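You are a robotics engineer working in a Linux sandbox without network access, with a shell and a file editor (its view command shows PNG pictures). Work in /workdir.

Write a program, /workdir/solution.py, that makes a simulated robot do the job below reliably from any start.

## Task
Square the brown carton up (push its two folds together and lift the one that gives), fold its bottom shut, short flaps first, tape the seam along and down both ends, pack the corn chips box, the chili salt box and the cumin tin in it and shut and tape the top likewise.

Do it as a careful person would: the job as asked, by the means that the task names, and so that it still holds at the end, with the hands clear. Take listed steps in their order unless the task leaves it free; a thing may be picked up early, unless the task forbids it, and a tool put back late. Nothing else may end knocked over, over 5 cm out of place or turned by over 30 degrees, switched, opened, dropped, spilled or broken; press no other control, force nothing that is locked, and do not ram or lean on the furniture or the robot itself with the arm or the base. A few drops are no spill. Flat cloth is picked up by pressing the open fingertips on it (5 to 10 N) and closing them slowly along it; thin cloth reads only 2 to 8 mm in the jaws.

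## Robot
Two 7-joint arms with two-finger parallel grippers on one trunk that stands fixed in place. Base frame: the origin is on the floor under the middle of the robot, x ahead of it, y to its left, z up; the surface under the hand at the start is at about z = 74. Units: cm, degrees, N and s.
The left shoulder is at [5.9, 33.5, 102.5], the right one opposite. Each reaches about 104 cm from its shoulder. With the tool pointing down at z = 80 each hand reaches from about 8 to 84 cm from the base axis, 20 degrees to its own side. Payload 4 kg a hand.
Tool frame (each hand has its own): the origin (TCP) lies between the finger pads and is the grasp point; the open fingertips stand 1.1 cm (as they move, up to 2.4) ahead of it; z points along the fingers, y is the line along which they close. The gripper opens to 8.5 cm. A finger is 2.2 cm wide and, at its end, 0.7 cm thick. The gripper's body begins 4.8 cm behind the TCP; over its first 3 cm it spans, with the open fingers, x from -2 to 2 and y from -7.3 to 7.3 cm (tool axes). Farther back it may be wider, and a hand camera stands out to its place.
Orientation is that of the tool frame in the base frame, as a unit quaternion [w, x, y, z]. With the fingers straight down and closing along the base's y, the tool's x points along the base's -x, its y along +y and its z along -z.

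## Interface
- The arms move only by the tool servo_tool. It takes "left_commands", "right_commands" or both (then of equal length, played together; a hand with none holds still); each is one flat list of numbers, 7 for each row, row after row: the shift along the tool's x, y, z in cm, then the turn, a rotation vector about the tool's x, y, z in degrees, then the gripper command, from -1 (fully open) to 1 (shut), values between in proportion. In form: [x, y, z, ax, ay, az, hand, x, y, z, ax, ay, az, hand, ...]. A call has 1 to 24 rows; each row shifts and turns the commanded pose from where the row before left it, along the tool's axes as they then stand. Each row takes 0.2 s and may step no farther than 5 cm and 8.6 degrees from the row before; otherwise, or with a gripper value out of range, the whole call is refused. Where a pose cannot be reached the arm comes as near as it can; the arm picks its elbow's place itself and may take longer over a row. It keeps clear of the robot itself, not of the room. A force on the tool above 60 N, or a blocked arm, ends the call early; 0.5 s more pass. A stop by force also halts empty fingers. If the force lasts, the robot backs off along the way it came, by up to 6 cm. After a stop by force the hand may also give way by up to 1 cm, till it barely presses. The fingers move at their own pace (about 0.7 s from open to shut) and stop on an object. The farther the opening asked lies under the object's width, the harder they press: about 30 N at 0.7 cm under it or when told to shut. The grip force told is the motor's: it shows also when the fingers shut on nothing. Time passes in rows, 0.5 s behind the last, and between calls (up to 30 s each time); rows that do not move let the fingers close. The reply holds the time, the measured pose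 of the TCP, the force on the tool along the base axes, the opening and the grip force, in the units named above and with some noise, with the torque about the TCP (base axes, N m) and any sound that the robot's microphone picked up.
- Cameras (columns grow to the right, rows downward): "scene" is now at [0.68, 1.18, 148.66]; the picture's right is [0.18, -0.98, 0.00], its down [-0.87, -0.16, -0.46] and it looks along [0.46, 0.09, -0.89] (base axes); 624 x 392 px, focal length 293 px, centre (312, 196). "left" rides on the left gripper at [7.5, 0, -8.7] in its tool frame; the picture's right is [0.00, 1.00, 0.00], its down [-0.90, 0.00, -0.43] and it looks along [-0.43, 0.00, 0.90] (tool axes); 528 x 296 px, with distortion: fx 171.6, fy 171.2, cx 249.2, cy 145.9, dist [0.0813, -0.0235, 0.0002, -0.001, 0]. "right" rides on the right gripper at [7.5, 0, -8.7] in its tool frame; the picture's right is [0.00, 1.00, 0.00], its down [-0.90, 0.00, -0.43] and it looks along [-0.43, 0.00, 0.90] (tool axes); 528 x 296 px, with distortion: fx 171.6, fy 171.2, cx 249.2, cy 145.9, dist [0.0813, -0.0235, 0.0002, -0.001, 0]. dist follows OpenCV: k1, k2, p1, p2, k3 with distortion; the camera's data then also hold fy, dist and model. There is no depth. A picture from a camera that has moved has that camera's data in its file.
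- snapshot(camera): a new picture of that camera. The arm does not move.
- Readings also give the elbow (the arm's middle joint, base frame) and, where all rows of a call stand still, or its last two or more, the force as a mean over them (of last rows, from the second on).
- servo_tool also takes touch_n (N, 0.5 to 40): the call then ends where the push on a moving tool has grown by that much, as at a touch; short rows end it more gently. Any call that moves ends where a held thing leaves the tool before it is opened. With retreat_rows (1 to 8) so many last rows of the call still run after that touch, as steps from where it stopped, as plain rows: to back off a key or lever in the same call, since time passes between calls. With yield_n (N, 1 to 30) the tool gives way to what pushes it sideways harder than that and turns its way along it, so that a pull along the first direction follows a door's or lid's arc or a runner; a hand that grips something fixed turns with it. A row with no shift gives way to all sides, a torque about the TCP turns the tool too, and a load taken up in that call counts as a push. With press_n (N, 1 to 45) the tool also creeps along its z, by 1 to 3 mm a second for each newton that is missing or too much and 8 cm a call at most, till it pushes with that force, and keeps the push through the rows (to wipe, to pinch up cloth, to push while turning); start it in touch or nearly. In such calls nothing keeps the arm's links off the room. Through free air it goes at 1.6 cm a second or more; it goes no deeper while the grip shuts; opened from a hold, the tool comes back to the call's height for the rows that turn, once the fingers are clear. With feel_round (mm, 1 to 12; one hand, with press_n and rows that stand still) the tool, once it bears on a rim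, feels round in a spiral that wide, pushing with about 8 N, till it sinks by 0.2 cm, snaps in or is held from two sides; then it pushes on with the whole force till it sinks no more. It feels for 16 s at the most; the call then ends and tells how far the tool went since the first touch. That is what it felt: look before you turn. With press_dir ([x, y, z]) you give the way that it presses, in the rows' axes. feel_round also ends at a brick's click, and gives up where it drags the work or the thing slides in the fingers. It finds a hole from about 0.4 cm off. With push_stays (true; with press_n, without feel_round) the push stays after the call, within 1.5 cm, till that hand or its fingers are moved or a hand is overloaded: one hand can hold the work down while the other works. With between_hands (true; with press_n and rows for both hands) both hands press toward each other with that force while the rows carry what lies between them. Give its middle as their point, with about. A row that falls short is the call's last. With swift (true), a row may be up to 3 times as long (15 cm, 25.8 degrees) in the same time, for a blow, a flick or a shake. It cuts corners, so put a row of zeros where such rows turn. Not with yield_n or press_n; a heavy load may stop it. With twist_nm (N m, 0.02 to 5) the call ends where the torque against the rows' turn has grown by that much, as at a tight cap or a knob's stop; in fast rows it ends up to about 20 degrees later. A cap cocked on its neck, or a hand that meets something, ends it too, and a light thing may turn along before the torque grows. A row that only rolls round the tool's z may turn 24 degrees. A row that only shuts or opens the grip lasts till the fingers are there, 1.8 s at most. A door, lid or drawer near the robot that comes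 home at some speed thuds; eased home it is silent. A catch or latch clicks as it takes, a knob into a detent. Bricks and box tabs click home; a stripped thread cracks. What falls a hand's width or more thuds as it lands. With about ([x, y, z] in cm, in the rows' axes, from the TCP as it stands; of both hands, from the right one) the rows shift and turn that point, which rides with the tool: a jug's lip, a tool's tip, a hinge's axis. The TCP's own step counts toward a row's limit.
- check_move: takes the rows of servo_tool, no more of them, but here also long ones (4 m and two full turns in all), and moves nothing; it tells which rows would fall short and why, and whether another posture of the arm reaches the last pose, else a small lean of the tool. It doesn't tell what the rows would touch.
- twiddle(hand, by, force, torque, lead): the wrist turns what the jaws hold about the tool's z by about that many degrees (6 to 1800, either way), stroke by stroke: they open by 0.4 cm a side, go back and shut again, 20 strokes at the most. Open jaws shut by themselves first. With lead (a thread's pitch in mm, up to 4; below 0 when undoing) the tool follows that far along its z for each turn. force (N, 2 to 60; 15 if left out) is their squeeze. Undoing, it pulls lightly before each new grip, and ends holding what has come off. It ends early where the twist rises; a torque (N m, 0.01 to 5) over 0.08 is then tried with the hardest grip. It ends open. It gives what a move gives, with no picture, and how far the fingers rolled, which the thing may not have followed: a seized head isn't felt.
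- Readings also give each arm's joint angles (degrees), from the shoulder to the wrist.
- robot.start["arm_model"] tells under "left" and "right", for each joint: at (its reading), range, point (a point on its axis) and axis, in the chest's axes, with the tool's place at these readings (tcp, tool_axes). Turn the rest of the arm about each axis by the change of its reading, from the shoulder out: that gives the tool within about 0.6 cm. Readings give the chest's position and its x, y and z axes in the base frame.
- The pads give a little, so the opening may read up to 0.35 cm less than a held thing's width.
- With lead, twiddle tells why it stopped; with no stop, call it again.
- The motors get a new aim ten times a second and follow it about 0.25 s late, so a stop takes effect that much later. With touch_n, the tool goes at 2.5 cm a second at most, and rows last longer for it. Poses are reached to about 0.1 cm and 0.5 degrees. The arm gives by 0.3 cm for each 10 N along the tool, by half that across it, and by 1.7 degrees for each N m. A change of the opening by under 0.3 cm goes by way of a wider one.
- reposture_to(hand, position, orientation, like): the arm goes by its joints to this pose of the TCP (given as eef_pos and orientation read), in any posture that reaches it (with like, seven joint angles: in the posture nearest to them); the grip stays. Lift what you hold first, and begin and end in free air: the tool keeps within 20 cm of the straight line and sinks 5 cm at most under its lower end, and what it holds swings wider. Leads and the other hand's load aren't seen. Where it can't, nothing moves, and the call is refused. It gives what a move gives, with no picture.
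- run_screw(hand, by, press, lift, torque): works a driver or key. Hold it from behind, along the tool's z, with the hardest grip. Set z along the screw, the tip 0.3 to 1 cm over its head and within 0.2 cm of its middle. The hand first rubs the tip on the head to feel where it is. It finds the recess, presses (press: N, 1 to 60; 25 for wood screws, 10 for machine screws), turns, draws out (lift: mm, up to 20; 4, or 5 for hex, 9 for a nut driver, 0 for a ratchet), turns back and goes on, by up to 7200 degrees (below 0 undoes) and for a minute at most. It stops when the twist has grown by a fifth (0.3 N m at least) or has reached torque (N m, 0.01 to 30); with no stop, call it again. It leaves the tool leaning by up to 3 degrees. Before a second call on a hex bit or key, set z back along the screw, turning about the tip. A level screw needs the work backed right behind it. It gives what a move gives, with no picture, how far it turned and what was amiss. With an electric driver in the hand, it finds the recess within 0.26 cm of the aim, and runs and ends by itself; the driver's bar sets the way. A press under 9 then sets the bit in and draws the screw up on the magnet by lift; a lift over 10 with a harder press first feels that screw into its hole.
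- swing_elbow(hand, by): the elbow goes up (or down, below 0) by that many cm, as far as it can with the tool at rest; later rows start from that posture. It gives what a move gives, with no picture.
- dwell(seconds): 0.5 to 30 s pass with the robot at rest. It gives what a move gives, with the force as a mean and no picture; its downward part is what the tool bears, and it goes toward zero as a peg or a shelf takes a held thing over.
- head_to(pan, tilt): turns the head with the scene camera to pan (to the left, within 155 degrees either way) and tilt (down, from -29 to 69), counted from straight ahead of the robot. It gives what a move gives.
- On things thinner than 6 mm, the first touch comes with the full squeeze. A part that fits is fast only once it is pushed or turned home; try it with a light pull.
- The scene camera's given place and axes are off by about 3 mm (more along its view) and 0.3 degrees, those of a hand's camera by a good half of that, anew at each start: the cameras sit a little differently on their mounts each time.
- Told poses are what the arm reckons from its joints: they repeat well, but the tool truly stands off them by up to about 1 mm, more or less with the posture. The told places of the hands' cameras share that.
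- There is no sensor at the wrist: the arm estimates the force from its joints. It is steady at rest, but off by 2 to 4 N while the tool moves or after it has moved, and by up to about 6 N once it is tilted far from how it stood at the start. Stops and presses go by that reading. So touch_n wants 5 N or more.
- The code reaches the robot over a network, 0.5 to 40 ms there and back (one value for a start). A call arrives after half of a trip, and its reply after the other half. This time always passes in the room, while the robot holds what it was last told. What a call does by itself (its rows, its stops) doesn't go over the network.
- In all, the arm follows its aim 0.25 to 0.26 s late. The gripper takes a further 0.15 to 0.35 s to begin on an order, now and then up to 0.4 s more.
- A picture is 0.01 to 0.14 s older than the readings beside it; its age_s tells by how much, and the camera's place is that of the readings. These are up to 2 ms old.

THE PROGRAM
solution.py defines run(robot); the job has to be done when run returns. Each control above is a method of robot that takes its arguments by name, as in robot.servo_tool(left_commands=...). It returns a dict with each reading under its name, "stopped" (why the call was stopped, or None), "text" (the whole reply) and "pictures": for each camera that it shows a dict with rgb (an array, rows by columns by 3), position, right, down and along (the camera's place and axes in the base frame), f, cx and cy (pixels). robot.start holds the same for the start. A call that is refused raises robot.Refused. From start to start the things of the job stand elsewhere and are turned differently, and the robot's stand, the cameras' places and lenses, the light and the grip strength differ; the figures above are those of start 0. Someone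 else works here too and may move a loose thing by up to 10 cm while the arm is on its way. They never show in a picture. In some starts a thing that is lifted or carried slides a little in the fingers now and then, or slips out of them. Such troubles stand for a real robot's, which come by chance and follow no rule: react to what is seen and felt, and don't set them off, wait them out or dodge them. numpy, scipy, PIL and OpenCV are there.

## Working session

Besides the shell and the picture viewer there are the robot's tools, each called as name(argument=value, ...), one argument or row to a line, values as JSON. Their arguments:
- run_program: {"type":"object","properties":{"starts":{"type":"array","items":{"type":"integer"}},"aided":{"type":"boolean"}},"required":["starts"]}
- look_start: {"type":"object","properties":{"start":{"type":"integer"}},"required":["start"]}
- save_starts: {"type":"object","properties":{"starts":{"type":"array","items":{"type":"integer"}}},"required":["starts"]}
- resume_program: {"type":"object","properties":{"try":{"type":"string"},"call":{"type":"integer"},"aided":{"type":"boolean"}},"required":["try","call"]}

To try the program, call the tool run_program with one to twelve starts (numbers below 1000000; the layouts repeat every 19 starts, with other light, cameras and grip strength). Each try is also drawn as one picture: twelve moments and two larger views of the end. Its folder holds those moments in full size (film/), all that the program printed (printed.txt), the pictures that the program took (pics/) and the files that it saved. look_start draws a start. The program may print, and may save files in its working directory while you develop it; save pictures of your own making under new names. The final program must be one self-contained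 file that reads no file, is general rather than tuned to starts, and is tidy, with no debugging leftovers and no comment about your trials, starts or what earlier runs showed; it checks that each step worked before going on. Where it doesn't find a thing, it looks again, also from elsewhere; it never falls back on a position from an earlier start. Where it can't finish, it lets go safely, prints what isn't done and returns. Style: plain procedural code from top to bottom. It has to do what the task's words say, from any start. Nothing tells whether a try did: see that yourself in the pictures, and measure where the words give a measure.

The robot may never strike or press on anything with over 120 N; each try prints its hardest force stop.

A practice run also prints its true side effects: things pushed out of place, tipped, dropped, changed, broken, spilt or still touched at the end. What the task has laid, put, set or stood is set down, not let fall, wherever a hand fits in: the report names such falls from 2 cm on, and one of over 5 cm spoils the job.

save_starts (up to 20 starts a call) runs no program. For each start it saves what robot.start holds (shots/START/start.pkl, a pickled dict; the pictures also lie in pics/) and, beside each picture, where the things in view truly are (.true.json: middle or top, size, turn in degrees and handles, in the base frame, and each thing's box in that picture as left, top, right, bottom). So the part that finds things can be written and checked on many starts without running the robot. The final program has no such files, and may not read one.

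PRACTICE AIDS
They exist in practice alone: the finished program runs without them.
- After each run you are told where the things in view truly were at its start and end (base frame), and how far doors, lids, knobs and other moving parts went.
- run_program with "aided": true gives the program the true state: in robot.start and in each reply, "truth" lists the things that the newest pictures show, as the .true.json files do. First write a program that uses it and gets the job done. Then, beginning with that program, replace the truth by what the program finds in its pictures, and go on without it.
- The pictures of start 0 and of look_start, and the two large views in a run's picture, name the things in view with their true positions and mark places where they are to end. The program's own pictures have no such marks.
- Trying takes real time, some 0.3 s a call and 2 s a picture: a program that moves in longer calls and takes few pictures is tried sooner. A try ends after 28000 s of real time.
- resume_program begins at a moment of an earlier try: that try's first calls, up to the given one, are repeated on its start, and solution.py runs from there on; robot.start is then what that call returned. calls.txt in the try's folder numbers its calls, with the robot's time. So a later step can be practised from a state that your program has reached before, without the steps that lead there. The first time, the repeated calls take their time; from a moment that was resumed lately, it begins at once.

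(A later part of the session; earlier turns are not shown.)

```bash
cd /workdir; ls; wc -l src/*.py; cat dev/mk.sh; cat dev/tail.py; ls runs | tail -20
```

```text
__pycache__
dev
pics
runs
shots
solution.py
src
src_062
src_063
src_067
src_078
src_old1
start0
view
  528 src/p1_core.py
  214 src/p2_moves.py
  347 src/p3_seeing.py
  165 src/p3z_finding.py
  235 src/p4_places.py
  517 src/p5_steps.py
 2006 total
#!/bin/bash
# usage: mk.sh [RUN CALL] (extra code on stdin)
cd /workdir; { cat src/p1_core.py src/p2_moves.py src/p3*.py src/p4_places.py src/p5_steps.py dev/hook.py
[ -n "$1" ] && python3 -c "
import pickle,base64
st=pickle.load(open('runs/$1/log.pkl','rb'))['states'][$2]
print('RESUME=',repr(base64.b64encode(pickle.dumps(($2,st)))))"
cat; } > solution.py; python3 -m py_compile solution.py; python3 -m pyflakes solution.py 2>/dev/null | grep -v "'_'" | head
@wrapping('clear_hands')
def _(f): f(); print('t',round(S.last['time']),round(_time.process_time()))
@wrapping('set_aside')
def _(f,n,c): print('<aside',n[:5],end='> '); return f(n,c)
@wrapping('move_gun')
def _(f,e): print('<gun>',end=' '); return f(e)
@wrapping('slide')
def _(f,e): 
    if e is not S.where['carton']: print(f'<{e[0,3]:.0f},{e[1,3]:.0f},{yaw_of(e):.0f}>',end=' ')
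    return f(e)
071_start54
071_start55
071_start56
071_start57
072_start56
073_start56
074_start56
075_start56
076_start56
077_start56
078_start62
078_start67
078_start72
078_start75
079_start77
079_start78
079_start83
079_start84
079_start88
079_start90
```

```bash
cd /workdir; cat src/p5_steps.py
```

```text
# ---------------------------------------------------------------- handling

def approach(name, options, skip=()):
    """Bring the hands to the start of the best of the paths made for a thing's place, and look again.

    Returns those paths for the place where the thing is then seen.
    """
    for _ in range(4):
        before = dict(S.where)
        chosen = best_plan(options(S.where[name]), [name, *skip])
        if not chosen:
            raise Failed(f'the arms cannot work on the {name} where it is')
        take_up(chosen)
        if S.held['right'] == 'tape gun':
            look_at_grip()
        locate(name)
        paths = options(S.where[name]).get(chosen.key)
        if (paths and all(alike(before[n], S.where[n], 2, 10) for n in before)
                and all(alike(a[0], b[0], 3, 10) for hand in paths for a, b in zip(paths[hand], chosen.paths[hand]))):
            return paths
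    raise Failed(f'the {name} does not stay in its place')


def forces():
    return {hand: force(hand) for hand in HANDS}


def pushes(zero):
    """How hard each hand pushes, counted from an earlier reading."""
    return [np.linalg.norm(force(hand) - zero[hand]) for hand in HANDS]


def feel(hand, waypoint_at, depths, wanted, direction):
    """Press step by step in a direction until the push has grown by so much; returns the depth."""
    go({hand: [waypoint_at(depths[0])]}, 0.5, 3)
    zero = force(hand)
    for depth in depths[1:]:
        go({hand: [waypoint_at(depth)]}, 0.3, 3)
        if (zero - force(hand)) @ direction >= wanted:
            return depth
    raise Failed(f'the {hand} hand does not meet what it should')


def pick_up(name, hand, path, size):
    """Go down with the open hand, shut it on a thing that is so wide, and lift that to the path's end."""
    descend({hand: path[:2]})
    go({hand: [(path[1][0], 0)]}, rest=6)
    if abs(width(hand) - size) > 0.6:
        raise Failed(f'the {name} is not between the fingers')
    S.held[hand] = name
    del S.where[name]
    go({hand: [(path[-1][0], 0)]}, 1.0, 2)


def set_down(hand, pose, jaws, firmly, deepest=1.3):
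    """Lower what a hand holds to about a pose until it stands, open the hand and lift it."""
    descend({hand: [raised((pose, 0), 2.4)]})
    depth = feel(hand, lambda d: raised((pose, 0), -d), np.arange(-2.4, deepest, 0.3), firmly, -Z)
    empty(hand)
    go({hand: [raised((pose, jaws), -depth)]}, rest=5)
    go({hand: [raised((pose, jaws), 12)]}, 1.0)


def let_go(hand):
    """Lower what a hand holds until it stands on something, and open the hand."""
    held = S.goal[hand]
    feel(hand, lambda d: raised(held, -d), np.arange(0, held[0][2, 3] - TABLE_Z, 0.4), 6, -Z)
    empty(hand)
    go({hand: [(aim(hand), 7)]}, rest=5)


def withdraw():
    """Open the hands that hold nothing, back both out of whatever they touch, and lift them."""
    for hand in HANDS:
        pose, jaws = S.goal[hand]
        jaws = 7 if jaws == 0 and not S.held[hand] else jaws
        back = pose @ shift(0, 0, -2.5)
        rise = np.clip(TABLE_Z + 30 - back[2, 3], 0, 16)
        if rise or jaws != S.goal[hand][1]:
            try:
                go({hand: [(pose, jaws)] * 5 + [(back, jaws), raised((back, jaws), rise)]}, 1.0)
            except Failed as trouble:
                print(f'lifting the {hand} hand: {trouble}')


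# ---------------------------------------------------------------- the goods

def move_good(name, options, carton=None):
    """Take one of the goods along one of the paths and set it down; if that fails, put it back."""
    (hand, path), = approach(name, options, ['carton'] if carton is not None else []).items()
    start, carton = S.where[name], carton if carton is None else S.where['carton']
    S.handled.add(name)
    pick_up(name, hand, path[:4], S.size[name][1])
    try:
        go({hand: path[4:7]}, 1.5, 2)
        correction = np.eye(4)
        if carton is not None:
            locate('carton')
            correction = S.where['carton'] @ np.linalg.inv(carton)
        over, place = (correction @ pose for pose, _ in path[6:8])
        go({hand: [(over, 0)]}, 1.0)
        set_down(hand, place, path[8][1], 4, 1.3 if carton is None else 1.3 + PACKED[name][1])
        go({hand: [(over, path[8][1])]}, 1.5)
    except Failed:
        if S.held[hand]:
            go({hand: [raised(S.goal[hand], path[6][0][2, 3] - aim(hand)[2, 3]), *path[5:2:-1]]}, 1.0)
            set_down(hand, path[2][0], path[1][1], 4)
            S.where[name] = start
        raise


def set_aside(name, carton):
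    """Move one of the goods away from a place that the carton needs; tells whether there was another spot for it."""
    if S.stance != 'flat' and not moving_options(name, S.where[name], S.where[name], 15):
        frame = choose_place_apart(name)
        if frame is not None:
            slide(frame)
    spot = choose_spot(name, carton)
    if spot is not None:
        move_good(name, lambda frame: moving_options(name, frame, spot, 15))
        S.where[name] = spot
        locate(name)
    return spot is not None


def make_way(choose):
    """A place for the carton; goods that leave no room for one are set aside first, the nearest first."""
    frame, goods = choose(), [name for name in GOODS if name in S.where]
    while frame is None:
        with supposing(where={name: pose for name, pose in S.where.items() if name not in GOODS}):
            wanted = choose()
        if wanted is not None:
            goods.sort(key=lambda name: apart(S.where[name], wanted)[0])
        shifted = wanted is not None and next((name for name in goods if set_aside(name, wanted)), None)
        if not shifted:
            raise Failed('there is no place to work on the carton')
        goods.remove(shifted)
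        frame = choose()
    return frame


def pack(name):
    if name in S.packed:
        return
    if mark_of(best_plan(packing_options(name, S.where[name], S.where['carton']), [name, 'carton'], GOOD)) < 0.15:
        slide(make_way(lambda: choose_packing_place([name])))
    move_good(name, lambda frame: packing_options(name, frame, S.where['carton']), S.where['carton'])
    if not find(name, look(S.where['carton']), in_carton(name)):
        raise Failed(f'the {name} is not to be seen in the carton')


# ---------------------------------------------------------------- the tape gun

def take_gun(slant):
    path = approach('tape gun', lambda frame: {0: gun_paths(frame, gun_grip(slant), 5.5)})['right']
    S.home = S.where['tape gun'] if S.home is None else S.home
    S.slant, S.grip = slant, gun_grip(slant + SAG + 0.6 * (SLANTS[0] - slant))
    pick_up('tape gun', 'right', path, 2.2)
    look_at_grip()


def lay_gun(frame):
    chosen = gun_plan(frame, S.slant + SAG, 0)
    if not chosen:
        raise Failed('the tape gun cannot be laid down')
    take_up(chosen)
    set_down('right', chosen.paths['right'][1][0], 5.5, 6)
    S.where['tape gun'] = frame
    locate('tape gun')


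def put_gun_aside():
    if S.held['right'] == 'tape gun':
        lay_gun(choose_gun_place(S.slant + SAG))


def move_gun(end):
    """Take the gun at a slant that the arm can hold both here and there, and lay it there."""
    def ease(slant):
        return min(GOOD, mark_of(gun_plan(S.where['tape gun'], slant)), mark_of(gun_plan(end, slant + SAG)))

    if not alike(S.where['tape gun'], end):
        take_gun(max(SLANTS, key=ease))
        lay_gun(end)


def fetch_gun():
    if mark_of(gun_plan(S.where['tape gun'], SLANTS[0])) < 0.25:
        move_gun(choose_gun_place())
    take_gun(SLANTS[0])


def return_gun():
    """Lay the gun back where it was found, with a new grip if the arm needs one for that."""
    if S.held['right'] == 'tape gun':
        frame = first_good([S.home @ turn(Z, angle) for angle in (0, 6, -6, 12, -12)],
                           lambda frame: [gun_plan(frame, S.slant + SAG, 0)], least=0.25)
        lay_gun(choose_gun_place(S.slant + SAG) if frame is None else frame)
    for _ in range(3):
        if S.home is not None and 'tape gun' not in S.where:
            break
        if S.home is None or alike(S.where['tape gun'], S.home, 3, 20):
            return
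        move_gun(S.home)
    raise Failed('the tape gun is not at its place')


# ---------------------------------------------------------------- the carton

def make_room():
    """Slide the flat carton to where the hands fit beside its folds."""
    end = choose_flat_place(0.5)
    if end is None:
        move_gun(choose_gun_place())
        end = make_way(lambda: choose_flat_place(0.1))
    paths = approach('carton', lambda frame: dragging_options(frame, end))
    descend(part(paths, 0, 2))
    for hand, path in paths.items():
        depth = feel(hand, lambda d: raised(path[2], -d), np.arange(-0.75, 1.6, 0.25), 6, -Z)
        paths[hand] = [raised(waypoint, -depth) for waypoint in path]
    S.hoped = [('flat', end)]
    go(part(paths, 2, -1), 0.8)
    go(part(paths, -1), 1.5)
    locate('carton')


def square_up():
    if S.stance != 'flat':
        return
    for least in (0.45, 0.05):
        if mark_of(best_plan(opening_options(S.where['carton']), ['carton'])) < least:
            make_room()
    paths = approach('carton', opening_options)
    descend(part(paths, 0, 2))
    zero = forces()
    go(part(paths, 2, 3), 0.4)
    go(part(paths, 3, 5), 0.2, 2)
    if min(pushes(zero)) < 8:
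        S.crease -= 0.12
        raise Failed('the folds are not between the hands')
    go(part(paths, 5, 10), 0.5, 2)
    if min(pushes(zero)) > 11:
        go({hand: path[8:0:-1] for hand, path in paths.items()}, 0.5)
        S.crease += 0.12
        raise Failed('the fold does not give')
    S.hoped = [('lying', S.where['carton'] @ shift(11.3, 0, 0))]
    for first, last, step in ((10, 16, 0.8), (16, 17, 0.3), (17, 19, 2), (19, 23, 0.8)):
        go(part(paths, first, last), step)
    wait(20)
    go(part(paths, 23), 0.7)
    locate('carton')
    if S.stance != 'lying':
        raise Failed('the carton is still flat')


def carry(options, stance, end=None):
    """Take the carton between both hands along one of the paths, and set it down."""
    paths = approach('carton', options)
    descend(part(paths, 0, 2))
    zero = forces()
    go(part(paths, 2, 3), 0.4, 2)
    if min(pushes(zero)) < 3:
        raise Failed('the carton is not between the hands')
    end = S.where['carton'] if end is None else end
    S.hoped = [(stance, end)]
    go(part(paths, 3, -3), 1.2)
    go(part(paths, -3, -2), 0.3, 1)
    go(part(paths, -2, -1), 0.6)
    go(part(paths, -1), 2)
    locate('carton')
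    if S.stance != stance or not alike(S.where['carton'], end, 4, 10):
        raise Failed('the carton has not gone with the hands')


def slide(end):
    if end is not S.where['carton']:
        carry(lambda frame: sliding_options(frame, end, S.stance), S.stance, end)


def turn_up(side):
    """Roll the carton by quarter turns about its length, until its bottom or its top is up."""
    put_gun_aside()
    order, angle = (['top', 'lying', 'bottom'], -90) if side == 'bottom' else (['bottom', 'lying', 'top'], 90)
    order = order[order.index(S.stance):]
    rolls = [(before, after, angle) for before, after in zip(order, order[1:])]
    if rolls:
        slide(make_way(lambda: choose_rolling_place(rolls)))
    for roll in rolls:
        carry(lambda frame: rolling_options(frame, *roll), roll[1])


def bend(paths, deepest, seconds, long, expected, least):
    """Push two flaps along the paths, hold them at the deepest waypoint, let them go and see where they stay."""
    paths = approach('carton', lambda frame: {0: placed(frame, paths)})
    descend(part(paths, 0, 2))
    zero = forces()
    flaps = [(S.stance, long, spin) for spin in (0, 180)]
    S.flaps.update(dict.fromkeys(flaps, expected))
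    for i in range(2, deepest + 1):
        go(part(paths, i, i + 1), 1.0)
        if max(pushes(zero)) > 14:
            break
    wait(seconds)
    go(part(paths, deepest + 1, -1), 1.0)
    go(part(paths, -1), 2)
    views = unblocked(locate('carton'), 'carton')
    if min(flap_angle(views, flap) / least for flap in flaps) < 1:
        raise Failed('the flaps do not stay as they were bent')


def stand_for_sealing(enough):
    """Move the carton, if need be, until both arms can fold and tape it; returns the plan for the taping."""
    for least in (enough, 0.1, 0.1):
        plans = list(sealing_plans(S.where['carton']))
        if min(map(mark_of, plans)) >= least:
            return plans[0]
        slide(make_way(choose_sealing_place))
    raise Failed('the carton does not stand where it can be taped')


def fold_short_flaps():
    stand_for_sealing(GOOD)
    bend(short_flap_paths(S.stance), 12, 18, 0, 92, 60)


def fold_long_flaps():
    stand_for_sealing(0.1)
    bend(long_flap_paths(S.stance), 11, 15, 1, 52, 30)


def spread_flaps():
    slide(make_way(lambda: choose_packing_place(list(GOODS))))
    bend(spreading_paths(), 9, 10, 1, -48, -20)


# ---------------------------------------------------------------- taping
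# The arm gives like a spring, so the roller presses when it is told to be a little inside the card.

def lid():
    return S.where['carton'] @ shift(0, 0, MIDDLE[S.stance] + 5.3)


def gun_at(along, height, tilt):
    return lid() @ roller_at(along, height, tilt) @ S.grip, 0.0


def roll(*places, step=0.5):
    go({'right': [gun_at(*place) for place in places]}, step, 2)


def roller():
    """Where the roller is: along the seam, and above the lid."""
    return (np.linalg.inv(lid()) @ pose_of('right') @ np.linalg.inv(S.grip))[[0, 2], 3]


def roll_on_top(alongs, tilts):
    for along, tilt in zip(alongs, tilts):
        roll((along, roller()[1] - 0.05 - sind(tilt + 10) ** 2, tilt))


def left_at(make, along, height, lean):
    pose, jaws = make(along, height, lean)
    return lid() @ pose, jaws


def hold_lid(along, lean):
    go({'left': [left_at(on_lid, along, 5.5, lean)]}, 1.5)
    feel('left', lambda d: left_at(on_lid, along, -d, lean), [-5.5, *np.arange(0.5, 2.6, 0.3)], 19, -Z)


def heard(sound):
    return any(sound in line for line in S.heard)


def stick_tape():
    """Press the tape's end on the first end wall; it is heard unrolling once it holds. Returns how far in that was."""
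    for nudge in (0, 0.9, -1.8):
        S.grip, S.heard = shift(0, 0, nudge) @ S.grip, []
        roll((-14.5, -LEG, FIRST), step=1.5)
        first = feel('right', lambda d: gun_at(d, -LEG, FIRST), np.arange(-14, -8.5, 0.25), 8.5, lid()[:3, 0])
        roll((first, 1 - LEG, FIRST), step=0.4)
        if heard('rip'):
            return first
    roll((-17, -3, FIRST), step=1.5)
    raise Failed('the tape does not stick')


def tape_along_seam(first):
    """Roll up the first end and over the lid, while the left hand holds the flaps ahead of the gun, then behind it."""
    start = roller()[0]
    roll((first, 0, FIRST), step=0.4)
    roll((first, 1.7, FIRST), (start + 2, 1.8, FIRST), step=0.3)
    top = -feel('right', lambda d: gun_at(start + 2, -d, FIRST), np.arange(-1.8, 0.5, 0.12), 8, -Z)
    roll((-5, top, FIRST))
    go({'left': [left_at(on_lid, 6, 4, 15)]}, 0.7)
    go({'left': [left_at(beside_lid, 6, 0, 15), left_at(beside_lid, -6, 0, -10)]})
    roll_on_top(np.linspace(-3, 7, 6), np.linspace(FIRST - 4, CUTTING, 6))
    hold_lid(-6, -10)
    roll_on_top(np.linspace(7.5, start + 21.5, 5), np.linspace(CUTTING - 5, LAST, 5))
    return start + 22


def tape_round_edge(along):
    """Roll off the lid: outward while the card holds the roller back, downward while it does not."""
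    height = roller()[1] - 0.7
    while along < 16:
        roll((along, height, LAST))
        if np.any(roller() - (along, height) > (0.7, 0.2)):
            along += 0.25
        elif height > -0.8:
            height -= 0.35
        else:
            return
    raise Failed('the roller does not come to the end of the carton')


def tape_down_and_cut():
    """Roll down the last end, and tilt the gun until its blade cuts the tape."""
    for height in np.linspace(-1.4, -LEG, 5):
        last = roller()[0] - 0.55
        roll((last, height, LAST), step=0.4)
    S.heard = []
    for tilt in range(-49, -24, 3):
        roll((last, -LEG, tilt))
        if heard('snap'):
            roll((last + 3.5, -LEG, tilt))
            roll((17, -3, CUTTING), step=1.5)
            return
    raise Failed('the tape is not cut')


def tape():
    with supposing(liked=stand_for_sealing(0.1).starts[0]):
        fetch_gun()
    approach('carton', lambda frame: {0: placed(frame, taping_paths(S.stance, S.grip))})
    hold_lid(6, 15)
    tape_round_edge(tape_along_seam(stick_tape()))
    S.taped.add(S.stance)
    S.flaps.update({(S.stance, long, spin): 90 for long in (0, 1) for spin in (0, 180)})
    tape_down_and_cut()
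    go({'left': [left_at(on_lid, -6, 9, -10)]}, 1.0)
    if match(tape_model(), look(lid()), lid()[None], 0.3)[0][0] <= 0:
        raise Failed('there is no tape on the seam')


# ---------------------------------------------------------------- the job

def begin(robot):
    S.robot, S.last, S.pan = robot, robot.start, robot.start['head pan, tilt'][0]
    S.usual = {camera: usual_tones(picture['rgb']) for camera, picture in robot.start['pictures'].items()}
    S.arm = {hand: read_arm(hand, robot.start) for hand in HANDS}
    S.goal = {hand: (pose_of(hand), OPEN) for hand in HANDS}
    S.held, S.load = dict.fromkeys(HANDS), dict.fromkeys(HANDS, NO_LOAD)
    S.where, S.shape, S.size, S.table, S.home = {}, dict(SHAPES), dict(GOODS), None, None
    S.stance, S.crease, S.hoped, S.heard, S.liked = 'flat', 0.85, [], [], {}
    S.flaps = {(end, long, spin): 0 for end in ('bottom', 'top') for long in (0, 1) for spin in (0, 180)}
    S.taped, S.packed, S.handled = set(), set(), set()
    S.head_errors, S.random = [np.zeros(3)], np.random.default_rng(1)


def start_over():
    for hand in HANDS:
        if S.held[hand] in GOODS:
            let_go(hand)
    withdraw()
    survey()
    put_gun_aside()


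def clear_hands():
    for hand in HANDS:
        if S.held[hand]:
            let_go(hand)
    withdraw()
    for hand in HANDS:
        park(hand)


def attempt(what, step, tries=4):
    """Do a step; after a failure, take the hands away, look at everything anew and do it again."""
    for count in range(tries):
        try:
            if count:
                start_over()
            step()
            return True
        except Exception as trouble:
            print(f'{what}: {trouble}')
    return False


def job():
    steps = [('find the things', start_over), ('square the carton up', square_up)]
    for side in ('bottom', 'top'):
        steps += [(f'turn the {side} up', partial(turn_up, side))]
        if side == 'top':
            steps += [('spread the flaps', spread_flaps)]
            steps += [(f'pack the {name}', partial(pack, name)) for name in GOODS]
        steps += [(f'fold the short {side} flaps', fold_short_flaps), (f'fold the long {side} flaps', fold_long_flaps),
                  (f'tape the {side}', tape)]
    return steps


def run(robot):
    begin(robot)
    steps = job()
    while steps and attempt(*steps[0]):
        steps.pop(0)
    if steps:
        attempt('lift the hands', withdraw, 1)
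    undone = [what for what, _ in steps]
    for what, step in (('put the tape gun back', return_gun), ('clear the hands', clear_hands)):
        if not attempt(what, step):
            undone.append(what)
    print('Not done: ' + '; '.join(undone) if undone else 'The carton is packed and taped shut.')
```

```bash
cd /workdir; cat src/p1_core.py src/p2_moves.py src/p3*.py src/p4_places.py src/p5_steps.py > solution.py; python3 -m py_compile solution.py; cp -r src src_080; cat src/p1_core.py
```

```text
"""Square up a flat carton, tape its bottom, pack three goods and tape its top.

Poses are 4 x 4 matrices, in cm and degrees. A path is a list of (pose, jaw opening).
The carton's frame has its origin on the table under its middle, x along its length, z up.
"""
from contextlib import contextmanager
from functools import partial
from itertools import chain
from types import SimpleNamespace

import cv2
import numpy as np
from scipy.spatial.transform import Rotation

HANDS = ('left', 'right')
SIDE = {'left': -1, 'right': 1}
X, Y, Z = np.eye(3)
TABLE_Z = 74.0
OPEN = 8.5
GOOD = 0.6  # a plan with this mark is good enough
NO_LOAD = np.zeros((0, 4))

S = SimpleNamespace()  # what is known about the robot and the things


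class Failed(Exception):
    """A step did not work."""


# ---------------------------------------------------------------- geometry

def sind(angle):
    return np.sin(np.radians(angle))


def cosd(angle):
    return np.cos(np.radians(angle))


def wrap(angle, period=360):
    return (angle + period / 2) % period - period / 2


def unit(v):
    return np.asarray(v, float) / np.linalg.norm(v)


def shift(x, y, z):
    pose = np.eye(4)
    pose[:3, 3] = x, y, z
    return pose


def turn(axis, angle):
    pose = np.eye(4)
    pose[:3, :3] = Rotation.from_rotvec(axis * angle, degrees=True).as_matrix()
    return pose


def on_table(x, y, yaw):
    return shift(x, y, TABLE_Z) @ turn(Z, yaw)


def yaw_of(pose):
    return np.degrees(np.arctan2(pose[1, 0], pose[0, 0]))


def moved(pose, points):
    return np.asarray(points, float) @ pose[:3, :3].T + pose[:3, 3]


def tool_pose(point, target, z, x):
    """The pose with these z and x axes that brings a point of the tool to the target."""
    z = unit(z)
    x = unit(x - z * (x @ z))
    pose = np.eye(4)
    pose[:3, :3] = np.column_stack([x, np.cross(z, x), z])
    pose[:3, 3] = target - pose[:3, :3] @ point
    return pose


def downward(x, y, z, yaw):
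    return tool_pose(np.zeros(3), (x, y, z), -Z, turn(Z, yaw)[:3, 0])


def difference(a, b):
    """The shift and the rotation vector, in the axes of pose a, that lead to pose b."""
    d = np.linalg.inv(a) @ b
    return d[:3, 3], Rotation.from_matrix(d[:3, :3]).as_rotvec(degrees=True)


def apart(a, b):
    """Distance and angle between two poses."""
    return tuple(np.linalg.norm(d) for d in difference(a, b))


def alike(a, b, distance=2, angle=6):
    return np.all(np.less(apart(a, b), (distance, angle)))


def placed(frame, paths):
    return {hand: [(frame @ pose, jaws) for pose, jaws in path] for hand, path in paths.items()}


def both(make, arguments):
    """Paths for both hands, from a function of the hand's side and further arguments."""
    return {hand: [make(SIDE[hand], *a) for a in arguments] for hand in HANDS}


def subdivide(paths, step, angle):
    """Cut the hands' paths into equally many short pieces; a shorter path waits at its end."""
    fine = {hand: [path[0]] for hand, path in paths.items()}
    for i in range(1, max(map(len, paths.values()))):
        ends = {hand: path[min(i, len(path) - 1)] for hand, path in paths.items()}
        legs = {hand: difference(fine[hand][-1][0], ends[hand][0]) for hand in paths}
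        need = max(max(np.linalg.norm(d) / step, np.linalg.norm(r) / angle) for d, r in legs.values())
        count = max(1, int(np.ceil(need - 1e-6)))
        for hand, (d, r) in legs.items():
            start = fine[hand][-1][0]
            fine[hand] += [(start @ shift(*d * k / count) @ turn(r, k / count), ends[hand][1])
                           for k in range(1, count + 1)]
    return fine


# ---------------------------------------------------------------- the arms' shape and reach

def tip_z(jaws):
    """How far the fingertips stand ahead of the grasp point."""
    return np.interp(jaws, [0, 2, 4, 6, 8.5], [2.4, 2.35, 2.15, 1.8, 1.1])


def read_arm(hand, start):
    model = start['arm_model'][hand]
    chest = shift(*start['chest position'])
    chest[:3, :3] = np.transpose(start['chest axes'])
    points = moved(chest, model['point'])
    axes = np.array([unit(chest[:3, :3] @ axis) for axis in model['axis']])
    twists = np.zeros((7, 4, 4))
    twists[:, :3, :3] = np.cross(np.eye(3), axes[:, None])
    twists[:, :3, 3] = np.cross(points, axes)
    tool_axes = np.array(model['tool_axes'])
    low, high = np.transpose(model['range'])
    return SimpleNamespace(at=np.array(model['at']), low=low, high=high, points=points, axes=axes, twists=twists,
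                           tool=chest @ tool_pose(np.zeros(3), model['tcp'], tool_axes[2], tool_axes[0]))


def forward(hand, q):
    """Tool poses, joint points and joint axes for an array of postures."""
    arm = S.arm[hand]
    a = np.radians(q - arm.at)[..., None, None]
    links = np.eye(4) + np.sin(a) * arm.twists + (1 - np.cos(a)) * (arm.twists @ arm.twists)
    for i in range(1, 7):
        links[..., i, :, :] = links[..., i - 1, :, :] @ links[..., i, :, :]
    points = (links[..., :3, :3] @ arm.points[..., None])[..., 0] + links[..., :3, 3]
    axes = (links[..., :3, :3] @ arm.axes[..., None])[..., 0]
    return links[..., 6, :, :] @ arm.tool, points, axes


def step_toward(hand, q, target):
    """The least joint motion toward a pose, as the servo makes it, and the error before it."""
    tool, points, axes = forward(hand, q)
    twist = np.cross(tool[:, :3, :3], target[:3, :3], axis=-2).sum(-1) / 2
    error = np.hstack([target[:3, 3] - tool[:, :3, 3], 20 * twist])
    jacobian = np.concatenate([np.cross(axes, tool[:, None, :3, 3] - points), 20 * axes], -1)
    normal = jacobian.transpose(0, 2, 1) @ jacobian + 0.3 * np.eye(6)
    change = (jacobian @ np.linalg.solve(normal, error[..., None]))[..., 0]
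    change /= np.maximum(1, np.abs(change).max(-1, keepdims=True) / 0.6)
    return q + np.degrees(change), np.abs(tool - target).max((1, 2))


def joint_margin(hand, q):
    return np.minimum(q - S.arm[hand].low, S.arm[hand].high - q).min(-1)


def postures(hand, pose):
    """Many different sets of joint angles that bring the tool to a pose."""
    q = np.random.default_rng(0).uniform(S.arm[hand].low, S.arm[hand].high, (240, 7))
    for _ in range(22):
        q, error = step_toward(hand, q, pose)
    q = wrap(q)
    return q[(error < 0.02) & (joint_margin(hand, q) > 2)]


def hand_balls(jaws):
    """Balls (x, y, z, radius) that fill the gripper, its camera and the wrist."""
    finger = [(0, jaws / 2, tip_z(jaws) - 1, 1.0), (0, jaws / 2 + 0.6, tip_z(jaws) - 3, 1.3),
              (0, 2.0 + 0.42 * jaws, tip_z(jaws) - 5.6, 1.9), (0, 4.4 + 0.13 * jaws, -7, 2.0),
              (5.7, 2.4, -15.7, 3.0)]
    body = [(0, 0, -8, 3.2), (0, 0, -12, 4.0), (-3.8, 0, -10, 2.4), (8.2, 0, -9.7, 2.4),
            (0, 0, -18, 4.5), (0, 0, -24, 5.0)]
    return np.array(finger + [(x, -y, z, r) for x, y, z, r in finger] + body)


def arm_balls(hand, q, jaws):
    """Balls that fill the arm, the hand and its load, for postures [time, choice, joint]."""
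    tool, points, _ = forward(hand, q)
    local = np.array([np.vstack([hand_balls(w), S.load[hand]]) for w in jaws])[:, None]
    ends = local[..., :3] @ tool[..., :3, :3].swapaxes(-1, -2) + tool[..., None, :3, 3]
    shares = np.array([[1, 0, 0], [1, 0, 0], [.7, .3, 0], [.45, .55, 0], [.22, .78, 0], [0, 1, 0],
                       [0, .75, .25], [0, .5, .5], [0, .25, .75], [0, 0, 1]])
    links = shares @ points[..., [1, 3, 5], :]
    links[..., 0, 2] -= 13
    return np.concatenate([links, ends], -2), np.r_[6.5, 7, 6.5, 6.5, 6.5, 7.5, 6.5, 6, 5.5, 6, local[0, 0, :, 3]]


def ball_gap(a, radii_a, b, radii_b):
    square = (a * a).sum(-1)[..., :, None] + (b * b).sum(-1)[..., None, :] - 2 * a @ b.swapaxes(-1, -2)
    return (np.sqrt(np.maximum(square, 0)) - radii_a[:, None] - radii_b).min((-1, -2))


def obstacles(skip):
    """Boxes (pose, half size) for the robot's trunk, the bounds of the work space and the things."""
    wall = shift(170, 0, 100) if S.table is None else S.table @ shift(0, 180, 0) @ turn(Z, 90)
    boxes = [(shift(-2, 0, 80), (8, 8, 80)), (shift(0, 153, 100), (200, 100, 100)),
             (wall, (100, 300, 100)), (shift(-122, 0, 100), (100, 200, 100))]
    for name, pose in S.where.items():
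        if name not in skip:
            boxes += [(pose @ shift(*np.add(low, high) / 2), np.subtract(high, low) / 2)
                      for low, high in S.shape[name]]
    return boxes


def box_gap(balls, radii, skip):
    gap = np.inf
    for pose, half in obstacles(skip):
        outside = np.maximum(np.abs((balls - pose[:3, 3]) @ pose[:3, :3]) - half, 0)
        gap = np.minimum(gap, (np.sqrt(np.einsum('...i,...i', outside, outside)) - radii).min(-1))
    return gap


def own_gap(balls, radii):
    """How far an arm's wrist and hand stay from its upper part."""
    return ball_gap(balls[..., :6, :], radii[:6], balls[..., 9:, :], radii[9:])


def free_room(balls, radii, skip=()):
    """How far an arm's balls stay from the table, the obstacles and the arm's own upper part."""
    return np.min([(balls[..., 2] - radii).min(-1) - TABLE_Z + 0.6, box_gap(balls, radii, skip),
                   own_gap(balls, radii)], axis=0)


def hand_room(waypoint, skip):
    balls = hand_balls(waypoint[1])
    return box_gap(moved(waypoint[0], balls[:, :3]), balls[:, 3], skip)


def other(hand):
    return HANDS[1 - HANDS.index(hand)]


def resting_balls(hand):
    return arm_balls(hand, joints(hand)[None, None], [S.goal[hand][1]])


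def follow(hand, path, skip):
    """Postures from which the arm gets through a fine path, each with a mark from 0 (barely) to 1 (easily)."""
    track = [postures(hand, path[0][0])]
    for pose, _ in path[1:]:
        q, error = step_toward(hand, step_toward(hand, track[-1], pose)[0], pose)
        good = (error < 0.3) & (joint_margin(hand, q) > 1) & (np.abs(q - track[-1]).max(-1) < 25)
        track = [t[good] for t in track + [q]]
        if not good.any():
            return None
    track = np.array(track)
    if track.size == 0:
        return None
    balls, radii = arm_balls(hand, track, [jaws for _, jaws in path])
    elbow_bend = track[..., 3].min(0)
    marks = np.minimum([np.minimum(joint_margin(hand, track).min(0) / 15, (elbow_bend - 8) / 20),
                        free_room(balls[..., :10, :], radii[:10], set(skip) - {'carton'}).min(0) / 4,
                        own_gap(balls, radii).min(0) / 3,
                        np.full(len(track[0]), box_gap(balls[:, 0, 10:], radii[10:], skip).min() / 1.5)], 1.3)
    effort = np.abs((track[0] - S.liked.get(hand, joints(hand))) * (1, 1.5, 0.8, 1, 0.5, 0.6, 0.3)).max(-1) / 500
    mark, liking = np.minimum(marks.min(0), 1), marks.mean(0) / 2 - effort
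    best = [i for i in np.argsort(-mark - liking) if mark[i] > 0][:20]
    if not best or (balls[:, 0, 10:, 2] - radii[10:]).min() < TABLE_Z - 0.6:
        return None
    return SimpleNamespace(q=track[0, best], mark=mark[best], liking=liking[best], balls=balls[:, best], radii=radii)


def plan(paths, skip=()):
    """Start postures for the hands' paths, the best first, and their mark; None if there are none."""
    found = []
    for hand, path in subdivide(paths, 3.0, 7.0).items():
        found.append(follow(hand, path, skip))
        if not found[-1]:
            return None
    a, b = found[0], found[-1]
    mark, liking = a.mark, a.liking
    if len(found) == 2:
        if ball_gap(a.balls[:, 0, 10:], a.radii[10:], b.balls[:, 0, 10:], b.radii[10:]).min() < 0:
            return None
        gap = np.array([np.minimum(ball_gap(a.balls[:, [i], :10], a.radii[:10], b.balls, b.radii),
                                   ball_gap(a.balls[:, [i]], a.radii, b.balls[:, :, :10], b.radii[:10])).min(0)
                        for i in range(len(a.q))])
        mark, liking = np.minimum(np.minimum.outer(a.mark, b.mark), gap / 3), np.add.outer(a.liking, b.liking) / 2
    ranked = [index for index in sorted(np.ndindex(mark.shape), key=lambda i: -mark[i] - liking[i]) if mark[index] > 0]
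    if not ranked:
        return None
    starts = []
    for index in ranked:
        q = np.array([arm.q[i] for arm, i in zip(found, index)])
        if len(starts) < 6 and all(np.abs(q - earlier).max() > 30 for earlier in starts):
            starts.append(q)
    return SimpleNamespace(starts=[dict(zip(paths, q)) for q in starts], paths=paths, mark=mark.max(),
                           rank=(mark + liking).max(), swept=(a.balls[:, 0], a.radii))


def best_plan(options, skip=(), enough=0.9):
    """The best plan for one of several alternative paths, with that alternative's key, or None."""
    best = None
    for key, paths in options.items():
        found = plan(paths, skip)
        if found and (best is None or found.rank > best.rank):
            best, found.key = found, key
            if best.mark >= enough:
                break
    return best


def mark_of(found):
    return found.mark if found else 0


def detours(hand, start, goal):
    """Batches of postures to pass by: first those above the direct way or near it, then ever wilder ones."""
    def near(spread):
        return start + S.random.uniform(-0.1, 1.1, (120, 1)) * (goal - start) + S.random.normal(0, spread, (120, 7))

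    above = []
    for share in np.linspace(0, 1, 7):
        q = (start + share * (goal - start))[None]
        pose = forward(hand, q)[0][0]
        for _ in range(7):
            pose = shift(0, 0, 4) @ pose
            q = step_toward(hand, step_toward(hand, q, pose)[0], pose)[0]
            above.append(q)
    yield np.vstack([*above, near(8), near(15)])
    yield from map(near, (25, 40, 40, 60, 60, 90))


def route(hand, goal, jaws):
    """Postures that lead from the present one to the goal clear of everything, or None."""
    start, arm, rest = joints(hand), S.arm[hand], resting_balls(other(hand))
    shares = np.linspace(0, 1, 21)[:, None, None]

    def room(q):
        balls, radii = arm_balls(hand, q, [jaws] * len(q))
        return np.minimum(free_room(balls, radii), ball_gap(balls, radii, *rest) - 1.5)

    def clear(a, b):
        q = a + shares * (b - a)
        wanted = np.minimum(5, np.minimum(first + np.abs(q - start).max(-1) / 10,
                                          last + np.abs(q - goal).max(-1) / 10) - 0.7)
        return (room(q) > wanted).all(0)

    first, last = room(np.array([[start, goal]]))[0]
    if last < -1.5:
        return None
    if clear(start[None], goal[None])[0]:
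        return [goal]
    reached, leading = [], []
    for via in detours(hand, start, goal):
        via = np.clip(via, arm.low + 6, arm.high - 6)
        via = via[room(via[None])[0] > 5]
        if len(via):
            reached += list(via[clear(start[None], via)])
            leading += list(via[clear(via, goal[None])])
        if reached and leading:
            ways = np.array([(start, a, b, goal) for a in reached[:100] for b in leading[:100]])
            heights = forward(hand, ways)[0][..., 2, 3]
            ways = ways[np.argsort(np.abs(np.diff(ways, axis=1)).max(-1).sum(-1) + 2 * heights.sum(-1))[:200]]
            good = clear(ways[:, 1], ways[:, 2])
            if good.any():
                return ways[good.argmax(), 1:]
    return None


# ---------------------------------------------------------------- moving

def pose_of(hand):
    w, x, y, z = S.last[hand + '_orientation']
    pose = shift(*S.last[hand + '_eef_pos'])
    pose[:3, :3] = Rotation.from_quat([x, y, z, w]).as_matrix()
    return pose


def aim(hand):
    """The pose that the hand was last told."""
    return S.goal[hand][0]


def joints(hand):
    return np.array(S.last[hand + '_joint angles'], float)


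def force(hand):
    return np.array(S.last[hand + '_force'], float)


def width(hand):
    return S.last[hand + '_grip_width']


def wait(seconds):
    S.last = S.robot.dwell(seconds=seconds)


def empty(hand):
    S.held[hand], S.load[hand] = None, NO_LOAD


def check_loads():
    for hand, name in S.held.items():
        if name and width(hand) < 1.2:
            empty(hand)
            raise Failed(f'the {name} has slipped from the {hand} hand')


def halted():
    """After a stop, the hands go on from where they are."""
    S.goal = {hand: (pose_of(hand), S.goal[hand][1]) for hand in HANDS}
    wait(1)


def play(rows, **options):
    """Send up to 24 fine steps for both hands."""
    for hand, path in rows.items():
        numbers = []
        for (before, _), (pose, jaws) in zip([S.goal[hand], *path], path):
            numbers += [*np.concatenate(difference(before, pose)), np.clip(1 - 2 * jaws / OPEN, -1, 1)]
        options[hand + '_commands'] = [float(n) for n in numbers]
    S.last = S.robot.servo_tool(**options)
    S.goal = {hand: path[-1] for hand, path in rows.items()}
    S.heard += [line for line in S.last['text'].split('\n') if line.startswith('heard')]
    trouble = S.last['stopped'] or ('a pose is out of reach' if 'out of reach' in S.last['text'] else None)
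    if trouble:
        halted()
    check_loads()
    return trouble


def go(paths, step=3.0, rest=0, **options):
    """Move along the paths, at most `step` cm a row, and stand still for `rest` rows."""
    paths = {hand: list(paths.get(hand, [S.goal[hand]])) for hand in HANDS}
    for _ in range(12):
        fine = subdivide({hand: [S.goal[hand]] + path for hand, path in paths.items()}, step, min(7, 1 + 3 * step))
        fine = {hand: path[1:] + path[-1:] * rest for hand, path in fine.items()}
        for first in range(0, len(fine['left']), 24):
            trouble = play({hand: path[first:first + 24] for hand, path in fine.items()}, **options)
            if trouble:
                break
        else:
            return
        if 'left the tool' not in trouble:
            break
        off = [sum(apart(aim(hand), pose)[0] for hand, (pose, _) in zip(HANDS, row))
               for row in zip(*(fine[hand][first:first + 24] for hand in HANDS))]
        paths = {hand: path[first + int(np.argmin(off)):] for hand, path in fine.items()}
    raise Failed(trouble)


def descend(paths):
    """Move toward the work, and stop at anything that is in the way."""
    go(paths, 0.5, 2, touch_n=14)


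def reposture(hand, pose, q):
    x, y, z, w = Rotation.from_matrix(pose[:3, :3]).as_quat().tolist()
    S.last = S.robot.reposture_to(hand=hand, position=pose[:3, 3].tolist(), orientation=[w, x, y, z], like=q.tolist())
    S.goal[hand] = (pose, S.goal[hand][1])
    trouble = S.last['stopped']
    if trouble:
        halted()
    check_loads()
    if trouble:
        raise Failed(trouble)


def travel(hand, q, pose, jaws):
    """Bring an arm through free air to a posture and its pose; tells whether there was a way."""
    for _ in range(5):
        stations = route(hand, q, S.goal[hand][1])
        if stations is None:
            return False
        steps, start = [], joints(hand)
        for station in stations:
            count = int(np.ceil(np.abs(station - start).max() / 35))
            steps += [start + (station - start) * k / count for k in range(1, count + 1)]
            start = station
        try:
            for posture in steps[:-1]:
                reposture(hand, forward(hand, posture)[0], posture)
            reposture(hand, pose, q)
        except S.robot.Refused:
            continue
        if jaws != S.goal[hand][1]:
            go({hand: [(pose, jaws)]}, rest=3)
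        return True
    return False


def park(hand):
    """Lift a hand to its own side, where it hides nothing and is in nobody's way."""
    poses = [downward(x, -SIDE[hand] * y - 8, z, yaw)
             for x, y, z in ((36, 42, 106), (40, 38, 114)) for yaw in (0, 90, 180, 270)]
    if any(apart(aim(hand), pose)[0] < 1 for pose in poses):
        return
    plans = filter(None, (plan({hand: [(pose, S.goal[hand][1])]}) for pose in poses))
    if not any(travel(hand, p.starts[0][hand], *p.paths[hand][0]) for p in sorted(plans, key=lambda p: -p.rank)):
        raise Failed(f'the {hand} arm finds no way to its side')


def take_up(chosen):
    """Bring the arms to the start of planned paths, moving one aside if it bars the other's way."""
    hands = list(chosen.paths)
    if len(hands) == 1 and ball_gap(*chosen.swept, *resting_balls(other(hands[0]))).min() < 5:
        park(other(hands[0]))
    for aside in (None, *HANDS):
        if aside:
            park(aside)
        for start in chosen.starts:
            waiting = hands
            for _ in hands:
                waiting = [hand for hand in waiting if not travel(hand, start[hand], *chosen.paths[hand][0])]
            if not waiting:
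                return
    raise Failed('the arms find no way to their places')
```

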